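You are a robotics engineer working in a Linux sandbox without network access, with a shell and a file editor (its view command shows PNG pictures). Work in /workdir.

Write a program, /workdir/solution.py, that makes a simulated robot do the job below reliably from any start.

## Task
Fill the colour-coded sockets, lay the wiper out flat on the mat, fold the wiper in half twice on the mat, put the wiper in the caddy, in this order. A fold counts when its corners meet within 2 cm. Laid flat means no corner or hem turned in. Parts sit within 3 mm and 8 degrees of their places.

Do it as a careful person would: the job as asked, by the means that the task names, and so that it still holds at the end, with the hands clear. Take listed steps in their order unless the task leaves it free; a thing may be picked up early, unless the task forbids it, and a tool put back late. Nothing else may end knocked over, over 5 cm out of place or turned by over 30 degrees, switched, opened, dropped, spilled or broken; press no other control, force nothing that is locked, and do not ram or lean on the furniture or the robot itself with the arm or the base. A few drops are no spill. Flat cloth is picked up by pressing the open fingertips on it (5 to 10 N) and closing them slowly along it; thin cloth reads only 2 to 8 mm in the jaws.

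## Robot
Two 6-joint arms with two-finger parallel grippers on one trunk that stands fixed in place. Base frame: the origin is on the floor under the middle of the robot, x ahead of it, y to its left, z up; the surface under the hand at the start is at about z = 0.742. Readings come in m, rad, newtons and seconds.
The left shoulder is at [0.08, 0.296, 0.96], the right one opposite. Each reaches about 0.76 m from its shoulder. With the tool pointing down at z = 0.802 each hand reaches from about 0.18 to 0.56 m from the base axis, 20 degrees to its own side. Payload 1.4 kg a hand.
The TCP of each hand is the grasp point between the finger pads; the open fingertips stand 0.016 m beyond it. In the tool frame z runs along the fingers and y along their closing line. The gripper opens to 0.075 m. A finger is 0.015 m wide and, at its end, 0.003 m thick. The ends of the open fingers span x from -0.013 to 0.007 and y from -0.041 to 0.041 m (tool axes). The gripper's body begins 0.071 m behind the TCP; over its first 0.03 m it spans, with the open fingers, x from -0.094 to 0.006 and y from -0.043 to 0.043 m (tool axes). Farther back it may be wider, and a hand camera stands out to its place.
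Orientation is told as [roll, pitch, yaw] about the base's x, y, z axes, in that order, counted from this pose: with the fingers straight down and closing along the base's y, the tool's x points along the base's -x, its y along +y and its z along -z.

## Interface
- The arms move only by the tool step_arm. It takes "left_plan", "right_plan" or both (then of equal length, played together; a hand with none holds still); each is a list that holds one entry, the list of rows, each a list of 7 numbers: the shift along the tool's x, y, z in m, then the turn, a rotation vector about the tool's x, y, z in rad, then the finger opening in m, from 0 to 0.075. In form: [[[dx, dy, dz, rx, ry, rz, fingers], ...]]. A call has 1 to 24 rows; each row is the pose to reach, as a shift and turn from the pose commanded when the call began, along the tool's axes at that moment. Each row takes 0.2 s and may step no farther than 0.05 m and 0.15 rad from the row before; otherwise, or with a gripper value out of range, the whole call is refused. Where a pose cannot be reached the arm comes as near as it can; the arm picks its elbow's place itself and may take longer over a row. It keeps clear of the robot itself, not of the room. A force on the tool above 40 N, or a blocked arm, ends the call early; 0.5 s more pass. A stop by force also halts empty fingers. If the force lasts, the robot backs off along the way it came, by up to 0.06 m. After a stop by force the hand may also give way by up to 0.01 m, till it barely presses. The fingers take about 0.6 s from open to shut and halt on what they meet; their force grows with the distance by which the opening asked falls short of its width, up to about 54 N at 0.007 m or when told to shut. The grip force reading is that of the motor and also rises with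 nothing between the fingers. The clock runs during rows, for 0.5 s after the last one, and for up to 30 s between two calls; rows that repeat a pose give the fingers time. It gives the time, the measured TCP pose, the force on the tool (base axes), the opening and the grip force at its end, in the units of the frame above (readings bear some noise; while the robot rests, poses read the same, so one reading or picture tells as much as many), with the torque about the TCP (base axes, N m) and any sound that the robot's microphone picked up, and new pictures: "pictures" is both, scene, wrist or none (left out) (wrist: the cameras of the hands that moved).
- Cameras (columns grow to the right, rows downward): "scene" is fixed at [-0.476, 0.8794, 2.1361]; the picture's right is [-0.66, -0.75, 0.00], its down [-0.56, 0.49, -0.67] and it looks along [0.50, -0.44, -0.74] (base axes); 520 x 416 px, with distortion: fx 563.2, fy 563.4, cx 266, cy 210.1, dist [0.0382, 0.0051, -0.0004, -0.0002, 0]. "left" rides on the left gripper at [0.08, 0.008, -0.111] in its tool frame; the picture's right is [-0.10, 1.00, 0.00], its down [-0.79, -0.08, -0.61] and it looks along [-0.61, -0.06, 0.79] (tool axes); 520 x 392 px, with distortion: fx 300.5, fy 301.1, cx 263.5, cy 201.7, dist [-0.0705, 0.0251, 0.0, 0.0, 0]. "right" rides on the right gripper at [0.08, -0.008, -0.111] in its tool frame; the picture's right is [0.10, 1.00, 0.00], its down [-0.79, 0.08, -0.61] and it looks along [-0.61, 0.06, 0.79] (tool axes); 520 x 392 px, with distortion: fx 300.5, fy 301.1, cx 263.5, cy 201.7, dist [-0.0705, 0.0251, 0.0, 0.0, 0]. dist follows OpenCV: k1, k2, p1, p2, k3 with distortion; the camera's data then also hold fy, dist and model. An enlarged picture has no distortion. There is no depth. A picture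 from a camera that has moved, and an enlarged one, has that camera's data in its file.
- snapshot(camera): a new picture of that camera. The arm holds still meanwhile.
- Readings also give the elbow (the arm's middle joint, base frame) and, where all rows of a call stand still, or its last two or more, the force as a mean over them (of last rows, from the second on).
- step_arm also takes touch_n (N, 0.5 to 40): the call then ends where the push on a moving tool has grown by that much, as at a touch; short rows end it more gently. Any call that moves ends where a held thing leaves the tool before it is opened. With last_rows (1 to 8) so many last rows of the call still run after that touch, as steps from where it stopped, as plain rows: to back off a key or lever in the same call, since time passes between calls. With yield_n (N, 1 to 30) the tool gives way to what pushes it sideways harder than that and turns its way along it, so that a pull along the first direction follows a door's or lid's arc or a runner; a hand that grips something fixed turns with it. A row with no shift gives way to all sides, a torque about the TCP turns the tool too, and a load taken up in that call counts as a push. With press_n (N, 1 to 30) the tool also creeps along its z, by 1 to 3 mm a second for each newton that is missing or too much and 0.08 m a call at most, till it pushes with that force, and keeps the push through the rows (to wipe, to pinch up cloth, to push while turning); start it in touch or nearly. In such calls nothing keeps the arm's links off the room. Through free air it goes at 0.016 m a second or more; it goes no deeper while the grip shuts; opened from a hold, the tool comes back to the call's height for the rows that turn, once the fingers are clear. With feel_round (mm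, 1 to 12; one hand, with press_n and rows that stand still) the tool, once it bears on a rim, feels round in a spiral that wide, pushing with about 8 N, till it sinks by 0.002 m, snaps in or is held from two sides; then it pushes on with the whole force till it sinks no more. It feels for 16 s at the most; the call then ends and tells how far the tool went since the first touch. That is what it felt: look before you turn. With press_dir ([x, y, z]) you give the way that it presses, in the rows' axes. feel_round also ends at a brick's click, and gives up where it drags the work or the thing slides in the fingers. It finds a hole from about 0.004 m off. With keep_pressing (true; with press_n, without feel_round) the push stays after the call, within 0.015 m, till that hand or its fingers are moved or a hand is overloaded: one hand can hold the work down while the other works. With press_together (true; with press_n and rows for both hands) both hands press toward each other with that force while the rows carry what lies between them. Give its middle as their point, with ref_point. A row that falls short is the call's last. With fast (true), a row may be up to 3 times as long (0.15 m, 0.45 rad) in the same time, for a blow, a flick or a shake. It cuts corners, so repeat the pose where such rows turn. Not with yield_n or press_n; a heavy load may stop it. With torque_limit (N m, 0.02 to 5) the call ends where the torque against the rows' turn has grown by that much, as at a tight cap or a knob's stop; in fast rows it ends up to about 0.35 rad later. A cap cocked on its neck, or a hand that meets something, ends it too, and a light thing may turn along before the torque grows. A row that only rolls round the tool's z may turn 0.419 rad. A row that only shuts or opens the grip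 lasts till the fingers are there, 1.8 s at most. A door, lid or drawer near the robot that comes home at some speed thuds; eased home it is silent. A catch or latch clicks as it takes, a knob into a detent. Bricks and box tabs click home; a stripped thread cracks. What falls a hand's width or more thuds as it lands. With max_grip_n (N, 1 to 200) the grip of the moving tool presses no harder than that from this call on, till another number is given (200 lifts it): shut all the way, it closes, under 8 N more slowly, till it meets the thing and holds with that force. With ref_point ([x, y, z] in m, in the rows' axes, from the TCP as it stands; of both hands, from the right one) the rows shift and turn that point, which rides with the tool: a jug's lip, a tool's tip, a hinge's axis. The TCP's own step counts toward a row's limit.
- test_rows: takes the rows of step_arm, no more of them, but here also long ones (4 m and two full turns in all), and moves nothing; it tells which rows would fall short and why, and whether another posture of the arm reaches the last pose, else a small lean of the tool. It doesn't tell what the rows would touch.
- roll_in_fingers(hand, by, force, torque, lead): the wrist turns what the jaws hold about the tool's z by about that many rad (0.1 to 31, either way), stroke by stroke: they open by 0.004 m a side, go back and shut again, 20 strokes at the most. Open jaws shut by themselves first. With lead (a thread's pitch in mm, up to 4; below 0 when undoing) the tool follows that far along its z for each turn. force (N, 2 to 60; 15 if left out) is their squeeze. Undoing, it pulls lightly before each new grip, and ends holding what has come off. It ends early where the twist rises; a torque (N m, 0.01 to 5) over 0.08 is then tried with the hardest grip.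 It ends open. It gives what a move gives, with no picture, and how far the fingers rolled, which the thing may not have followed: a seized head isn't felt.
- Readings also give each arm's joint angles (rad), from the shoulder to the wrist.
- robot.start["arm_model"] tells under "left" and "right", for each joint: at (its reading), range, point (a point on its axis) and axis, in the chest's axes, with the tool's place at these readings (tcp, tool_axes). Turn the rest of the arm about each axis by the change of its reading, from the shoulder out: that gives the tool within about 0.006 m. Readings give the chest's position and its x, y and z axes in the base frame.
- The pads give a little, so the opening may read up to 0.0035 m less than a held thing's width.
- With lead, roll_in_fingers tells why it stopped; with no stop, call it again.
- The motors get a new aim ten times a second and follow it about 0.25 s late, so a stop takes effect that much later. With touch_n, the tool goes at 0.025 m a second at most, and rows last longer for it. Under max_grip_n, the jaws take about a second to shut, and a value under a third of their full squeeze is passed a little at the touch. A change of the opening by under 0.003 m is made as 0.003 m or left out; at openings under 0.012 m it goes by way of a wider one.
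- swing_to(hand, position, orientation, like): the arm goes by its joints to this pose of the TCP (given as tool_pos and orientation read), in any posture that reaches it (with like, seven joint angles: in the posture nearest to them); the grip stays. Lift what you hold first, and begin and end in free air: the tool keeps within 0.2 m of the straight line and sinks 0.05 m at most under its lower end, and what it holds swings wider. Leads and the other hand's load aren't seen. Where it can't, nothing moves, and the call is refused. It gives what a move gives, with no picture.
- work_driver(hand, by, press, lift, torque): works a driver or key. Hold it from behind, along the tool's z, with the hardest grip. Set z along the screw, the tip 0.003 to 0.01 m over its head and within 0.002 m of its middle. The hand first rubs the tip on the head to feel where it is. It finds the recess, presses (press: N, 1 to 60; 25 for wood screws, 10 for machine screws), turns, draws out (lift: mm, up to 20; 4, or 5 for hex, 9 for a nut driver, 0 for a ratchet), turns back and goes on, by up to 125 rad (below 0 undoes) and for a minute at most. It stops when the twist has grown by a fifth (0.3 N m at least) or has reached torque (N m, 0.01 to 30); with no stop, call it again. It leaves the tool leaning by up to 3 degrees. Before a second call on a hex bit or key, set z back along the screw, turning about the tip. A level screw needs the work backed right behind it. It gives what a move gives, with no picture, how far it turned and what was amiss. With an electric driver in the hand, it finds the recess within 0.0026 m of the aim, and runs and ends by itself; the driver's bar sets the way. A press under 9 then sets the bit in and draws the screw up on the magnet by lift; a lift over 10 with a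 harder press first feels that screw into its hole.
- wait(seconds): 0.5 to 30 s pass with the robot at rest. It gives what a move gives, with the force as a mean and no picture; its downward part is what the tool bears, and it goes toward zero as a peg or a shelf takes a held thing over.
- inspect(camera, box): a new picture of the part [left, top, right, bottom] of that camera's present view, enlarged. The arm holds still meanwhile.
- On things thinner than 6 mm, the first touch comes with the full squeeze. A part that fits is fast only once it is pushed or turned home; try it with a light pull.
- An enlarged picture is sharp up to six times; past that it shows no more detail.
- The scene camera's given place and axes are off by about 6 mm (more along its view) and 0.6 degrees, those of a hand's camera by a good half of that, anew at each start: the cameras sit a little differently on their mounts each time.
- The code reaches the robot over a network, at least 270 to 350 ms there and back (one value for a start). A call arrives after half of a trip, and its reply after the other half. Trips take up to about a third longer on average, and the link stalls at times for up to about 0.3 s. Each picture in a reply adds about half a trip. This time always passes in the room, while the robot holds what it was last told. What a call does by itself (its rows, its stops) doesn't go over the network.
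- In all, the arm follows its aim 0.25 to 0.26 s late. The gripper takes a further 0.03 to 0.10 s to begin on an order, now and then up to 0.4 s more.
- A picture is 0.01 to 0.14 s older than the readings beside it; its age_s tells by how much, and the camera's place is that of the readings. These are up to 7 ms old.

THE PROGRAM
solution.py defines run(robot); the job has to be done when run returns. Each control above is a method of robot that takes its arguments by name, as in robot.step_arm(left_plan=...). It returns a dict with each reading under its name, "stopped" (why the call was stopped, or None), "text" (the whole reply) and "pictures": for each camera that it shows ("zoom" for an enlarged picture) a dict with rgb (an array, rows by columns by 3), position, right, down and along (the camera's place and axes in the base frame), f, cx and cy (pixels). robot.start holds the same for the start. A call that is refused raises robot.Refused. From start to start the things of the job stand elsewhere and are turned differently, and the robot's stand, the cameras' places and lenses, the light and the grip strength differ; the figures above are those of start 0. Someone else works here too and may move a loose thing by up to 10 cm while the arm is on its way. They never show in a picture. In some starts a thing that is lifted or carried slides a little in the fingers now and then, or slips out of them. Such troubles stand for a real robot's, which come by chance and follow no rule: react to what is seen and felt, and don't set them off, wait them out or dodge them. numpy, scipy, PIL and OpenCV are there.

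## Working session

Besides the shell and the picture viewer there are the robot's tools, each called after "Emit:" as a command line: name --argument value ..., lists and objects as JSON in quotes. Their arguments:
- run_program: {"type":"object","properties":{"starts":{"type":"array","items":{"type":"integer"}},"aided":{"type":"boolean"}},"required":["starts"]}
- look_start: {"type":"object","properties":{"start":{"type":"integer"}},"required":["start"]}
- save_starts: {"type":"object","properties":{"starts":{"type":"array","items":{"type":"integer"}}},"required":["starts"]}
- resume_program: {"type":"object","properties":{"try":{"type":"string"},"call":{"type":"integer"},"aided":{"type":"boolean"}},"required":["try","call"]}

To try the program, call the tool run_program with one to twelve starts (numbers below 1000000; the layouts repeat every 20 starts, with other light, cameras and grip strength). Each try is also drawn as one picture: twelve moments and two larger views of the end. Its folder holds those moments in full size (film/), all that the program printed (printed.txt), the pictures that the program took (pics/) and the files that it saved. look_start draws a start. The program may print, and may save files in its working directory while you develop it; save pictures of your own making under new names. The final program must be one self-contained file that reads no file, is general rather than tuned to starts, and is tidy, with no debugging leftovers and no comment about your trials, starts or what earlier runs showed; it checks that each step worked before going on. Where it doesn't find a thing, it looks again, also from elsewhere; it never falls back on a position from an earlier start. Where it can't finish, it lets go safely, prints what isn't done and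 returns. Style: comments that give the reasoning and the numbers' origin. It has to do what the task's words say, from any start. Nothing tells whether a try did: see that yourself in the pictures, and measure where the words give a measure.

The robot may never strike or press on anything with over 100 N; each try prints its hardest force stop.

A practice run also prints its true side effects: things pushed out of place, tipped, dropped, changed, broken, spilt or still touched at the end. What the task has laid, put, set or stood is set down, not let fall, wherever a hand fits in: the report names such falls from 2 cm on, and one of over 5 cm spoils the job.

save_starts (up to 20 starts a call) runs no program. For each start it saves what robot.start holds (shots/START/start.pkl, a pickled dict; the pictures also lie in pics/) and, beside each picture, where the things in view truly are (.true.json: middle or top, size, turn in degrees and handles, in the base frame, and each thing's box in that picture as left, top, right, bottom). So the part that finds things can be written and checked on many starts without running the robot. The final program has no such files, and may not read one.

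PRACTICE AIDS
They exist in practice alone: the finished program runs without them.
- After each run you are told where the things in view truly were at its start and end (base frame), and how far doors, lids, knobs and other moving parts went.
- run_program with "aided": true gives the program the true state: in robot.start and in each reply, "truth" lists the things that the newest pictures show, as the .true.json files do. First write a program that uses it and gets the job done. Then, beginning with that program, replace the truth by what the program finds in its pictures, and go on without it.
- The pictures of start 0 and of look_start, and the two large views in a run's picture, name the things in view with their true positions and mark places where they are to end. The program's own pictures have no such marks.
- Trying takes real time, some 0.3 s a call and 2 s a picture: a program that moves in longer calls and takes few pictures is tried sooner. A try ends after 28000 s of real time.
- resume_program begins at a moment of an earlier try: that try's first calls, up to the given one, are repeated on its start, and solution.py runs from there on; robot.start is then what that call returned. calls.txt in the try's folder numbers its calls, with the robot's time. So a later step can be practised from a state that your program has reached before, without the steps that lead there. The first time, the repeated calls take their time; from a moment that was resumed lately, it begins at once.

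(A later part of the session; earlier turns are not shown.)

```bash
cd /workdir && wc -l src/*.py && cat src/65_folding.py
```

```text
   164 src/10_geometry.py
    84 src/15_vision.py
   365 src/20_arm.py
   199 src/30_mat.py
   262 src/50_parts.py
   365 src/55_kitting.py
   112 src/60_wiper.py
   532 src/65_folding.py
    23 src/90_run.py
  2106 total


# ---------------------------------------------------------------------------------------------
# Steps 2 to 4: the wiper is laid out, folded twice and put away
# ---------------------------------------------------------------------------------------------

P = dict(hem=0.003, g=0.04, edge=-0.005, F=8, used=0.040, brush=0.035, sz=0.002, d1=0.01, d2=0.016, r2=0.0, up=0.032)


def touching(xy, R):
    """Where the fingertips rest on cloth; a leaning tip meets it with its edge, 7 mm off its line."""
    return at(xy, MAT_Z + 0.001 + 0.007 * abs(R[2, 0]))


def facing_in(ahead, side, lean=0.0):
    """Axes of a hand that faces the other one and closes along `ahead`; leaning that way, it reaches farther.

    Tilted by 0.45, the two grippers' bodies stay 3 cm apart when their tips are 13 cm apart.
    """
    return turn(-lean * at(across(ahead), 0)) @ tool(angle_of(-side * across(ahead)), 0.45)


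def polyline(corners, steps):
    """Rows along straight pieces between corners, no entry changing by more than its step."""
    corners = np.array(corners, float)
    return [row for a, b in zip(corners, corners[1:])
            for row in np.linspace(a, b, int(np.max(np.abs(b - a) / steps)) + 2)[1:]]


class Folding:
    def __init__(self, rig, kitting):
        self.rig, self.kitting = rig, kitting
        self.near_edge, self.right_edge = rig.mat - MAT_HALF
        self.place = rig.mat + [-0.03, -0.33]       # where the wiper is expected
        self.ahead = np.array([1.0, 0.0])           # about the direction of its long side as it lay flat
        self.z = HEM_Z                              # the height of its outline
        self.smoothed = self.caddy_seen = False
        self.doubts = 0                             # looks in a row that couldn't make out its shape

    # -- Looking

    def view(self, arm, target):
        """A picture with the target in the part of it that the fingers leave free; after a doubt, from elsewhere."""
        yaw, height = arm.outward(target) + 0.3 * self.doubts * (-1) ** self.doubts, 0.96 - 0.02 * self.doubts
        for tilt in np.arange(-0.1, 0.7, 0.1):
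            R = tool(yaw, tilt)
            p = at(target + target - arm.camera_at(at(target, height), R).on_plane([260, 120], MAT_Z), height)
            while p[0] < 0.25:      # keeps the camera off the robot's own deck
                p[0] += 0.01
            if arm.ease(p, R) > 0.03:
                self.rig.fly({arm: (p, R, OPEN)}, hold=1)
                return [self.rig.look(arm)]
        return []

    def survey(self):
        """Finds the wiper, and looks from more places until its whole hem has been seen."""
        arm, z = self.rig.left if self.place[1] > self.rig.mat[1] + 0.15 else self.rig.right, self.z
        self.clear_for(arm)
        cameras = self.view(arm, self.place)
        search = [self.place + shift for shift in ([0, -0.2], [0.15, 0], [0, 0.2], [-0.15, 0])] + [self.rig.mat]
        for _ in range(8):
            outline = Outline(cameras, self.place, z) if cameras else None
            if outline and outline.found:
                self.place = outline.centre
                if len(outline.unseen) < 4:
                    break
                # The next view is aimed where most of the hem is still hidden.
                target = outline.unseen[(dist(outline.unseen[:, None], outline.unseen) < 0.1).sum(1).argmax()]
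            elif search:
                target = search.pop(0)
            cameras += self.view(arm, target)
        if not (outline and outline.found):
            raise Unfinished("the wiper is nowhere to be seen")
        self.ahead = outline.facing(self.ahead).ahead
        return outline

    def clear_for(self, arm):
        other = self.rig.right if arm is self.rig.left else self.rig.left
        if other.pose[0][1] * other.side < 0.4:
            park(self.rig, other)

    # -- Touching

    def hover(self, spots, opening, outline):
        """Goes above {arm: (place, axes)}, and checks from there that the wiper is still as the outline has it."""
        self.rig.fly({arm: (at(xy, MAT_Z + 0.06), R, opening) for arm, (xy, R) in spots.items()}, hold=1)
        cameras = [self.rig.look(arm) for arm in spots]
        if not all(outline.agrees(camera) for camera in cameras):
            raise Unfinished("the wiper is no longer where it was")
        return cameras

    def press(self, spots, opening, force):
        """Sets open fingertips down at {arm: (place, axes)}; returns the places commanded."""
        self.rig.fly({arm: (touching(xy, R) + 0.012 * UP, R, opening) for arm, (xy, R) in spots.items()}, pace=0.015)
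        aims = {arm: touching(xy + 0.7 * (xy - arm.pose[0][:2]), R) for arm, (xy, R) in spots.items()}
        self.go({arm: [(aims[arm], R, opening, force * share) for share in (0, 0.3, 0.6, 1, 1)]
                 for arm, (_, R) in spots.items()})
        return aims

    def go(self, paths):
        stopped = self.rig.follow(paths)
        if stopped:
            raise Unfinished(f"a move with the wiper was cut short: {stopped}")

    def pinch(self, spots, opening, force, shift=(0, 0), least=0.0012):
        """Presses on the wiper and closes slowly along it, while the hands move by `shift`.

        If less than `least` is then between the fingers, they smooth the cloth out again.
        """
        aims = self.press(spots, opening, force)

        def paths(rows):
            return {arm: [(aims[arm] + at(shift, 0) * (1 - gap / opening), R, gap, force * share) for gap, share in rows]
                    for arm, (_, R) in spots.items()}

        for _ in range(4):
            # A pleat that buckles between the fingers can be taken for a lost hold, which ends the call.
            gap = min(arm.width for arm in spots)
            if not self.rig.follow(paths([(gap, 1)] + polyline([(gap, 1), (0, 1)], 0.0045) + [(0, 1)] * 3)):
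                break
        self.widths = [round(arm.width * 1e3, 1) for arm in spots]
        if min(arm.width for arm in spots) < least:
            self.rig.follow(paths(polyline([(0, 1), (opening, 1), (opening, 0)], [0.0045, 0.5])))
            raise Unfinished("the fingers caught too little of the wiper")
        self.go(paths([(0, 0.5), (0, 0)]))

    def check_hold(self, arms):
        for arm in arms:
            if arm.width < 0.001:       # empty fingers read 0, a single pleat 1.7 mm or more
                raise Unfinished(f"the {arm.name} hand has no hold on the wiper")

    def rise(self, *arms):
        self.rig.withdraw(arms, 0.8, pace=0.015)

    def tilt_for(self, arm, spots, turns):
        """The yaws and the least tilt with which a hand follows these spots on the mat and turns."""
        yaws = turns + np.mean([arm.outward(xy) for xy in spots] - turns)
        some = np.linspace(0, len(spots) - 1, 4).astype(int)
        return yaws, max(arm.least_tilt([at(spots[i], MAT_Z), at(spots[i], MAT_Z + 0.06)], yaws[i]) for i in some)

    def drag(self, arm, outline, spots, yaws, tilt, opening):
        """Slides the wiper under open fingertips, which go through the spots and yaws.

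        They hold it better than the mat does, so it follows them like a card.
        """
        start = {arm: (spots[0], tool(yaws[0], tilt))}
        self.hover(start, opening, outline)
        self.press(start, opening, 3)
        R = tool(yaws[-1], tilt)
        self.go({arm: [(touching(xy, R), tool(yaw, tilt), opening, 3) for xy, yaw in zip(spots, yaws)]})
        # Friction leaves the soft arm about 8 mm behind.
        end = touching(2 * spots[-1] - arm.pose[0][:2], R)
        self.go({arm: [(end, R, opening, 3)] * 2 + [(touching(spots[-1], R), R, opening, 0)]})
        self.rise(arm)
        self.place = spots[-1] + turned(outline.centre - spots[0], yaws[-1] - yaws[0])
        self.ahead = turned(outline.ahead, yaws[-1] - yaws[0])

    def slide(self, outline, offset, stations):
        """Slides the folded wiper, held at an offset from its centre, through (x, y, turn) stations."""
        stations = [(*outline.centre, 0)] + stations
        rows = np.array(stations[:1] + polyline(stations, [0.015, 0.015, 0.08]))
        spots = rows[:, :2] + turned(offset, rows[:, 2])
        self.drag(self.rig.right, outline, spots, *self.tilt_for(self.rig.right, spots, rows[:, 2]), OPEN)

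    def tow(self, outline, goal, angle):
        """Draws the flat wiper to a goal and turns it by an angle.

        One layer buckles if it is pushed or twisted.  So it is held far to the front, at a spot
        behind which it swings by the angle of its own accord, as a trailer does.
        """
        holds = plane_grid([0, 0], outline.size / 2 - 0.026, 0.01).reshape(-1, 2) @ [outline.ahead, outline.left]
        travels = goal + turned(holds, angle) - outline.centre - holds
        shares = np.linspace(0, 1, int(dist(travels, 0).max() / 0.015) + 3)
        spots, turns = outline.centre + holds + shares[:, None, None] * travels, np.zeros((len(shares), len(holds)))
        for i in range(1, len(shares)):
            # 0.008 m2 stands for the wiper's size; it comes from summing the friction over its area.
            levers = (across(turned(holds, turns[i - 1])) * travels).sum(1) * shares[1]
            turns[i] = turns[i - 1] + levers / (0.008 + dist(holds, 0) ** 2)
        # A pressing fingertip can catch on the mat's edge, so a hold ends before it would cross that.
        inside = (MAT_HALF - np.abs(spots - self.rig.mat)).min(-1)
        free = (inside * np.sign(inside[0]) > 0.019) & (spots[..., 0] > self.near_edge + 0.02)
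        ends = np.cumprod(free & (dist(spots, self.rig.right.foot) < 0.61), 0).sum(0) - 1
        lead, length = (holds * unit(travels)).sum(1), dist(travels, 0) * shares[ends]
        cost = np.abs(angle - turns[ends, np.arange(len(ends))]) - 8 * lead * length + 20 * np.maximum(0.03 - lead, 0)
        usable = np.nonzero((ends > 0) & (length > 0.015))[0]
        for i in usable[np.argsort(cost[usable])][:60:3]:
            way = spots[:ends[i] + 1, i]
            yaws, tilt = self.tilt_for(self.rig.right, way, turns[:ends[i] + 1, i])
            if tilt < 0.7:
                return self.drag(self.rig.right, outline, way, yaws, tilt, 0.016)
        raise Unfinished("the wiper is out of reach")

    # -- Step 2: flat on the mat

    def lay_out(self, outline):
        """One move toward the flat wiper's place on the mat; says whether it is there already.

        A hem that meets the mat's 2 mm step head on is turned under.  So one corner is lifted over
        the step, and the hem then climbs it slantwise, starting from that corner.
        """
        mat = self.rig.mat
        # At x = 0.48 both hands reach it well and have room to lay the first fold toward the robot.
        goal = np.array([np.clip(0.48, mat[0] - 0.04, mat[0] + 0.04), mat[1] - 0.03])
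        angle, onto = angle_of(outline.ahead), outline.corners[[0, 3], 1] - self.right_edge
        if dist(outline.centre, goal) < 0.025 and abs(angle) < 0.15:
            return True
        # The far corner leads if it is the nearer to the mat, unless it would have to be lifted out of reach.
        end = 1 if angle > 0 and (onto[1] > 0.004 or mat[0] < 0.5) else -1

        def slanted(least, x, pick, depth):
            """Tows until the hem slants by `least`, with the corner that `pick` picks so deep on the mat."""
            slant = end * max(end * angle, least) - angle
            offsets = turned(outline.corners - outline.centre, slant)
            self.tow(outline, np.array([max(x, self.near_edge + 0.02 - offsets[:, 0].min()),
                                        self.right_edge + depth - pick(offsets[[0, 3], 1])]), slant)

        # Drawn by its near corner, the wiper swings toward the table's edge; by its far one, out of reach.
        x = self.near_edge + 0.21 if end > 0 else goal[0]
        if onto.min() > 0.01:
            self.tow(outline, goal, -angle)
        elif onto.max() > 0.06:         # there is room for the fingers on the mat
            slanted(max(abs(angle), 0.3) + 0.1, outline.centre[0], min, 0.04)
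        elif onto.max() > 0.004:
            slanted(0.3, outline.centre[0], max, 0.095)
        elif onto.max() < -0.06 or end * angle < 0.05 or end * (outline.centre[0] - x) > 0.04:
            slanted(0.15, x, max, -0.025)
        else:
            self.lift_corner(outline, end, 0.07 - onto.max())
        return False

    def lift_corner(self, outline, end, by):
        """Pinches up the near (-1) or far (1) left corner, and lays it down again farther to the left."""
        arm, left, yaw = self.rig.right, outline.left, angle_of(outline.ahead)
        corner, inset = outline.corners[3 * (end > 0)], 0.022 * end * outline.ahead + 0.027 * left
        swing = 2.5 * end * by      # rad a metre: see tow
        R = tool(yaw, max(arm.least_tilt([at(corner - inset + [0, k * by], MAT_Z + z) for z in (0, 0.06)], yaw + k * swing)
                          for k in (0, 1)))
        camera, = self.hover({arm: (corner - inset, R)}, 0.04, outline)
        xy = corner_seen(camera, corner, unit(inset)) - inset
        self.pinch({arm: (xy, R)}, 0.04, 7, -0.02 * left)
        start = xy - 0.02 * left
        goal, R_goal = start + [0, by], turn(swing * UP) @ R
        rows = polyline([(*start, 0.004, 0), (*start, 0.024, 0), (*(goal - [0, 0.01]), 0.024, swing), (*goal, 0.014, swing),
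                         (*goal, 0.004, swing)], [0.01, 0.01, 0.008, 0.1])
        self.go({arm: [(at(row, MAT_Z + row[2]), turn(row[3] * UP) @ R, 0) for row in rows]})
        # Opening under pressure, the outer finger draws the pleat out again; the hand moves on to take up slack.
        rows = polyline([(0, 0), (0, 5), (0.04, 5), (0.04, 0)], [0.004, 1.5])
        self.go({arm: [(touching(goal + gap / 2 * (turned(left, swing) + [0, 0.7]), R_goal), R_goal, gap, force)
                       for gap, force in rows]})
        self.rise(arm)
        self.place, self.ahead = outline.centre + [swing / 8, by / 2], turned(outline.ahead, swing)

    # -- Step 3: the folds

    def lean_for(self, spots, ahead, height):
        return max(arm.least_lean([at(xy, MAT_Z + height)], lambda lean: facing_in(ahead, arm.side, lean))
                   for arm, xy in spots.items())

    def fold_first(self, outline):
        """Lifts the wiper by the middles of its long hems, so that the halves hang together, and lays it down."""
        rig, ahead = self.rig, outline.ahead
        spots = {rig.left: outline.corners[[0, 3]].mean(0) - 0.025 * outline.left,
                 rig.right: outline.corners[[1, 2]].mean(0) + 0.025 * outline.left}
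        top = max(self.near_edge + 0.22 - outline.centre[0], 0.01)
        lean = self.lean_for({arm: xy + top * ahead for arm, xy in spots.items()}, ahead, 0.18)
        holds = {arm: (xy, facing_in(ahead, arm.side)) for arm, xy in spots.items()}
        self.hover(holds, 0.04, outline)
        self.pinch(holds, 0.04, 7)
        # The halves hang 14 to 17 cm long.  Their hems are first brushed along the mat until they trail, and
        # then kept taut on the way down; set down slack, the lower hem would be rolled under.
        way = [(0, 0.18), (0, 0.17), (0.07, 0.137), (0.12, 0.1), (0.165, 0.052), (0.19, 0.015), (0.21, 0.006)]
        rows = polyline([(0, 0.005, 0)] + [(top - back, height, lean * (1 - back / 0.21)) for back, height in way],
                        [0.011, 0.011, 0.1])
        self.go({arm: [(at(xy + shift * ahead, MAT_Z + height), facing_in(ahead, arm.side, lean), 0)
                       for shift, height, lean in rows] for arm, xy in spots.items()})
        self.check_hold(spots)
        rig.grip({arm: 0.04 for arm in spots}, rows=4)
        self.rise(*spots)
        self.place = outline.centre + (top - 0.135) * ahead

    def turn_strip(self, outline):
        """Slides the strip to where the second fold is made: pointing ahead, its open side to the left."""
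        # Nearer than 0.26 the hands would meet the robot's deck; farther left, the parts in their sockets.
        goal = np.array([max(0.26, self.near_edge + 0.015) + WIPER[1] / 2, self.rig.mat[1]])
        angle = np.pi / 2 - angle_of(outline.ahead)
        if dist(outline.centre, goal) < 0.014 and abs(angle) < 0.1:
            return True
        # While it turns, its corners are to stay on the mat.
        pivot = np.maximum(goal, self.rig.mat - MAT_HALF + 0.175)
        stations = [(*pivot, 0), (*pivot, angle)] if abs(angle) > 0.3 else []
        self.slide(outline, np.zeros(2), stations + [(*goal, angle)])
        return False

    def fold_second(self, outline):
        """Carries the strip's near end over onto its far end."""
        rig, ahead, left = self.rig, -outline.left, outline.ahead
        near, far = outline.corners[[3, 0]].mean(0), outline.corners[[2, 1]]
        half = outline.size[0] / 2 - 0.021

        def hands(middle, left):
            return {arm: middle + arm.side * half * left for arm in rig.arms}

        def rows(middle, left, height, lean, opening):
            return {arm: (at(xy, MAT_Z + height), facing_in(-across(left), arm.side, lean), opening)
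                    for arm, xy in hands(middle, left).items()}

        def swing(shares, end, end_left, lean):
            path = [rows(start + k * (end - start), unit(left + k * (end_left - left)),
                         0.006 + 0.008 * k + 0.15 * np.sqrt(k - k * k), lean * k, 0) for k in shares]
            self.go({arm: [row[arm] for row in path] for arm in rig.arms})
            self.check_hold(rig.arms)

        # The inner fingers pin the strip and the outer ones push its hem toward them: so both layers buckle.
        opening = P['g']
        start = near + (P['edge'] + opening) * ahead
        holds = {arm: (xy, facing_in(ahead, arm.side, 0.05)) for arm, xy in hands(start - opening / 2 * ahead, left).items()}
        self.hover(holds, opening, outline)
        self.pinch(holds, opening, P['F'], opening / 2 * ahead, least=0.0033)
        self.mark('pinched')
        shares = (1 - np.cos(np.linspace(0, np.pi, 25)[1:])) / 2
        swing(shares[:11], far.mean(0) - P['used'] * ahead, left, 0)

        # Pinching draws the far end a centimetre or two out of place, so it is measured again from half way.
        far = np.array([corner_seen(rig.look(arm), xy, unit(ahead + arm.side * left)) for arm, xy in zip(rig.arms, far)])
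        self.mark('mid'+str((far*1e3).round().tolist()))
        end_left = unit(far[0] - far[1])
        ahead = -across(end_left)
        end = far.mean(0) - P['used'] * ahead
        lean = self.lean_for(hands(end, end_left), ahead, 0.012)
        swing(shares[11:], end, end_left, lean)
        self.mark('down')

        # The hem stands up between the fingers; it springs flat as they open and pass on above it.
        lean = self.lean_for(hands(end + P['brush'] * ahead, end_left), ahead, 0.04)
        for shift, height in ((0.014, 0.016), (P['brush'], 0.03)):
            rig.fly(rows(end + shift * ahead, end_left, height, lean, 0.045), pace=0.005)
        self.mark('brushed')
        rig.fly(rows(end, end_left, 0.13, lean, None))
        self.place, self.z, self.smoothed = end - 0.015 * ahead, PACKET_Z, False

    def turn_packet(self, outline):
        """Turns the packet so that its last fold faces the tray; says whether it does already."""
        angle = wrap(self.kitting.caddy.yaw - angle_of(outline.ahead))
        if abs(angle) < 0.3:
            return True
        self.slide(outline, np.zeros(2), [(*outline.centre, angle)])
        return False

    def flatten_hem(self, outline):
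        """Takes out the kink that the pinch leaves 15 mm from the upper hem.

        Pressed flat, the hem springs back to 45 degrees.  So it is bent the other way: one fingertip
        holds it down and draws it 12 mm toward the other, which raises a small arch at the kink.
        """
        arm, left, yaw = self.rig.right, outline.left, angle_of(outline.ahead)
        for hem in outline.corners[2] - 0.016 * outline.ahead, outline.corners[1] + 0.016 * outline.ahead:
            tilt = arm.least_tilt([at(hem + 0.05 * left, z) for z in (MAT_Z, MAT_Z + 0.06)], yaw, roll=-0.15)
            camera, = self.hover({arm: (hem, tool(yaw, tilt))}, 0.012, outline)
            pin = edge_seen(camera, hem, -left) + (0.034 + P['hem']) * left
            self.rig.fly({arm: (at(pin - 0.006 * left, MAT_Z + 0.035), tool(yaw, tilt, -0.15), None)})
            aim = self.press({arm: (pin - 0.006 * left, tool(yaw, tilt, -0.15))}, 0.012, 4)[arm] + 0.003 * UP
            # Rows are (opening, roll, force).  The lower finger pins the packet while the other lays the hem out.
            rows = polyline([(0.012, -0.15, 4), (0.034, -0.15, 4), (0.034, 0, 4), (0.034, 0, 4), (0.023, 0, 4),
                             (0.023, 0, 4), (0.034, 0, 4), (0.034, 0, 0)], [0.003, 0.05, 1.5])
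            self.go({arm: [(aim - at((gap - 0.012) / 2 * left, roll * gap / 2), tool(yaw, tilt, roll), gap, force)
                           for gap, roll, force in rows]})
            self.rise(arm)
            self.mark('flattened')

    # -- Step 4: into the caddy

    def tray_plan(self):
        """How far along the tray the packet is to lie, and the hand's tilts on the mat and in the tray.

        A tilted hand reaches farther, but its camera then hangs low over the parts in their sockets.
        """
        arm, caddy, options = self.rig.left, self.kitting.caddy, []
        for along in np.arange(0.13, 0.195, 0.01):      # the packet then has a centimetre to spare at each end
            def tilt(aside, least, roll=0.0):
                points = [at(caddy.place([along, aside]), MAT_Z + z) for z in (0, 0.04)]
                return arm.least_tilt(points, caddy.yaw, least, roll)

            first = tilt(-0.135, tilt(-0.22, tilt(-0.32, 0, -0.8), -0.4))
            last = tilt(0.075, max(first - 0.2, 0))     # more would twist the packet
            room = min(hand_room(at(caddy.place([along, aside]), z), tool(caddy.yaw, last), 0.03, self.kitting.things())
                       for aside, z in ((-0.08, STRIP_Z), (-0.04, STRIP_Z), (0, STRIP_Z), (0.04, TRAY_Z + 0.01), (0.07, TRAY_Z + 0.006)))
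            options.append((min(room, 0.02) - 0.1 * first - 0.1 * abs(along - 0.15), along, first, last))
        return max(options)[1:]

    def line_up(self, outline):
        """Slides the packet abreast of the tray, with room for a leaning hand; says whether it is there already."""
        caddy = self.kitting.caddy
        goal, angle = caddy.place([self.tray_plan()[0], -0.355]), wrap(caddy.yaw - angle_of(outline.ahead))
        if np.all(np.abs(caddy.local(outline.centre) - caddy.local(goal)) < [0.015, 0.02]) and abs(angle) < 0.12:
            return True
        self.slide(outline, -0.025 * outline.ahead, [(*goal, angle)])
        return False

    def scoop(self, outline, R):
        """Takes the packet by its last fold, and returns where it is held.

        The fold is a loop whose tip stands 7 mm off the mat.  One finger slides under it like a
        spatula and the other comes down on it, so that no layer is shifted against another.
        """
        rig, arm, left = self.rig, self.rig.left, outline.left
        fold = outline.corners[[0, 3]].mean(0)
        self.clear_for(arm)
        camera, = self.hover({arm: (fold + 0.02 * left, R)}, 0.028, outline)
        edge = edge_seen(camera, fold, left)

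        def pose(gap, under, lag=0.0):
            """The hand with its lower fingertip so far under the fold, 1.5 mm off the mat: in touch it would dig in."""
            return touching(edge - under * left, R) + P['sz'] * UP - gap / 2 * R[:, 1] + lag, R, gap

        lag = np.zeros(3)
        for height in (0.008, 0.001):
            rig.fly({arm: pose(0.028, -0.01, lag + height * UP)}, pace=0.012)
            lag += 0.7 * (pose(0.028, -0.01, height * UP)[0] - arm.pose[0])
        rows = polyline([(0.028, -0.01), (0.028, P['d1']), (0, P['d2'])], [0.0045, 0.004])
        if P.get('probe'):
            for gap, under in rows:
                self.go({arm: [pose(gap, under, lag)]}); print(((arm.pose[0]-pose(gap,under)[0])*1e3).round(1), end='')
        else:
            self.go({arm: [pose(gap, under, lag) for gap, under in rows + rows[-1:] * 3]})
        self.widths = [round(arm.width * 1e3, 1), round((edge - arm.pose[0][:2]) @ left * 1e3)]
        self.check_hold([arm])
        return arm.pose[0][:2]

    def put_away(self, outline):
        """Draws the packet by its last fold over the tray's rim, and lays it down inside."""
        rig, arm, caddy = self.rig, self.rig.left, self.kitting.caddy
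        along, first, last = self.tray_plan()
        # Rolled and tilted at once, the hand brings its camera down; this roll keeps that 15 mm off the mat.
        yaw, roll = angle_of(outline.ahead), -min(0.9, 1.4 - 1.3 * first)
        start = self.scoop(outline, tool(yaw, first, roll))
        self.mark(f'scooped')

        def clear(p, R, gap):
            """The pose, raised until the hand keeps off the parts."""
            while hand_room(p, R, gap, self.kitting.things()) < 0.008:
                p = p + 0.002 * UP
            return p, R, gap

        # Rows are (x, y, z, yaw, tilt, roll).  The fold passes 14 mm above the rim.
        way = [(*start, MAT_Z + 0.008, yaw, first, roll)] + [
            (*caddy.place([along, aside]), z, caddy.yaw, tilt, roll) for aside, z, tilt, roll in (
                (-0.135, STRIP_Z + P['up'], first, P['r2']), (-0.05, STRIP_Z + P['up'], last, P['r2']), (0.058, TRAY_Z + 0.01, last, P['r2']))]
        self.caddy_seen = False
        self.go({arm: [clear(row[:3], tool(*row[3:]), 0) for row in polyline(way, [0.012, 0.012, 0.01, 0.05, 0.05, 0.1])]})
        self.mark(f'in {along:.2f} {first:.2f} {last:.2f}')
        self.check_hold([arm])
        # The inner finger stays where it is, and the outer one stops short of the wall.
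        rig.move({arm: clear(at(caddy.place([along, 0.068]), TRAY_Z + 0.01), tool(caddy.yaw, last, P['r2']), 0.024)}, pace=0.006, hold=2)
        self.rise(arm)
        self.place = caddy.place([along, 0])

    def settle(self, outline):
        """Slides a packet that lies across the rim on into the tray or, if it is mostly outside, back."""
        caddy = self.kitting.caddy
        along, first, last = self.tray_plan()
        here, aside = caddy.local(outline.centre)
        # It is held 4 cm off its middle, away from the rim, and no nearer to the parts than when it is put in.
        hold, goal, tilt = (0.04, 0.04, last) if aside > -0.1 else (-0.04, -0.25, first)
        rows = [(max(here, along), min(aside + hold, 0.06), 0),
                (along + max(along - here, 0), goal, wrap(caddy.yaw - angle_of(outline.ahead)))]
        rows = np.array(rows[:1] + polyline(rows, [0.015, 0.015, 0.08]))
        spots, yaws = caddy.place(rows[:, :2]), caddy.yaw + rows[:, 2] - rows[-1, 2] / 2
        tilt = self.rig.left.least_tilt([at(xy, MAT_Z + z) for xy in spots[[0, -1]] for z in (0, 0.06)], caddy.yaw, tilt)
        self.drag(self.rig.left, outline, spots, yaws, tilt, 0.02)

    # -- The order of the work

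    def recover(self):
        """After a mishap: lowers what is still held, lets go of it and gets the hands clear."""
        rig = self.rig
        for arm in rig.arms:
            p, R = arm.pose
            if arm.gap < 0.005 and arm.width > 0.001:
                rig.move({arm: (at(p, min(p[2], self.kitting.floor_at(p) + 0.012)), R, 0)}, pace=0.012)
        rig.grip({arm: max(arm.width, 0.03) for arm in rig.arms}, rows=4)
        self.rise(*rig.arms)
        rig.withdraw(rig.arms, 0.87)

    def advance(self):
        """Looks how far the work has got, and makes the next move; says whether it is all done."""
        outline, caddy = self.survey(), self.kitting.caddy
        self.mark('seen', outline)
        folds = outline.folds()
        if self.smoothed and not self.caddy_seen:
            self.kitting.run()      # makes sure of the parts again, and finds where the caddy now stands
            self.caddy_seen = True
        if self.smoothed and caddy.within(CADDY_BOX, outline.corners).any():
            if folds == 2 and caddy.within(TRAY_BOX, outline.corners, 0.003).all():
                return True
            self.settle(outline)
        elif folds == 0:
            if self.lay_out(outline):
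                self.fold_first(outline)
        elif folds == 1:
            if self.turn_strip(outline):
                self.fold_second(outline)
        elif folds is None:
            self.doubts += 1
            raise Unfinished("the wiper lies neither flat nor evenly folded")
        elif not self.smoothed:
            if self.turn_packet(outline):
                self.flatten_hem(outline)
                self.smoothed = True
        elif self.line_up(outline):
            self.put_away(outline)
        self.doubts = 0
        return False

    def run(self):
        """Lays the wiper out, folds it twice and puts it away; without mishaps that takes about 12 moves."""
        shaken = False
        for _ in range(30):
            try:
                if shaken:
                    self.recover()
                shaken = False
                if self.advance():
                    return
            except Unfinished as mishap:
                if self.doubts > 2:
                    raise
                print(f"trying again: {mishap}")
                shaken = True
        raise Unfinished("the wiper's moves don't lead to the goal")

    def mark(self, tag, outline=None):
        pass
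```

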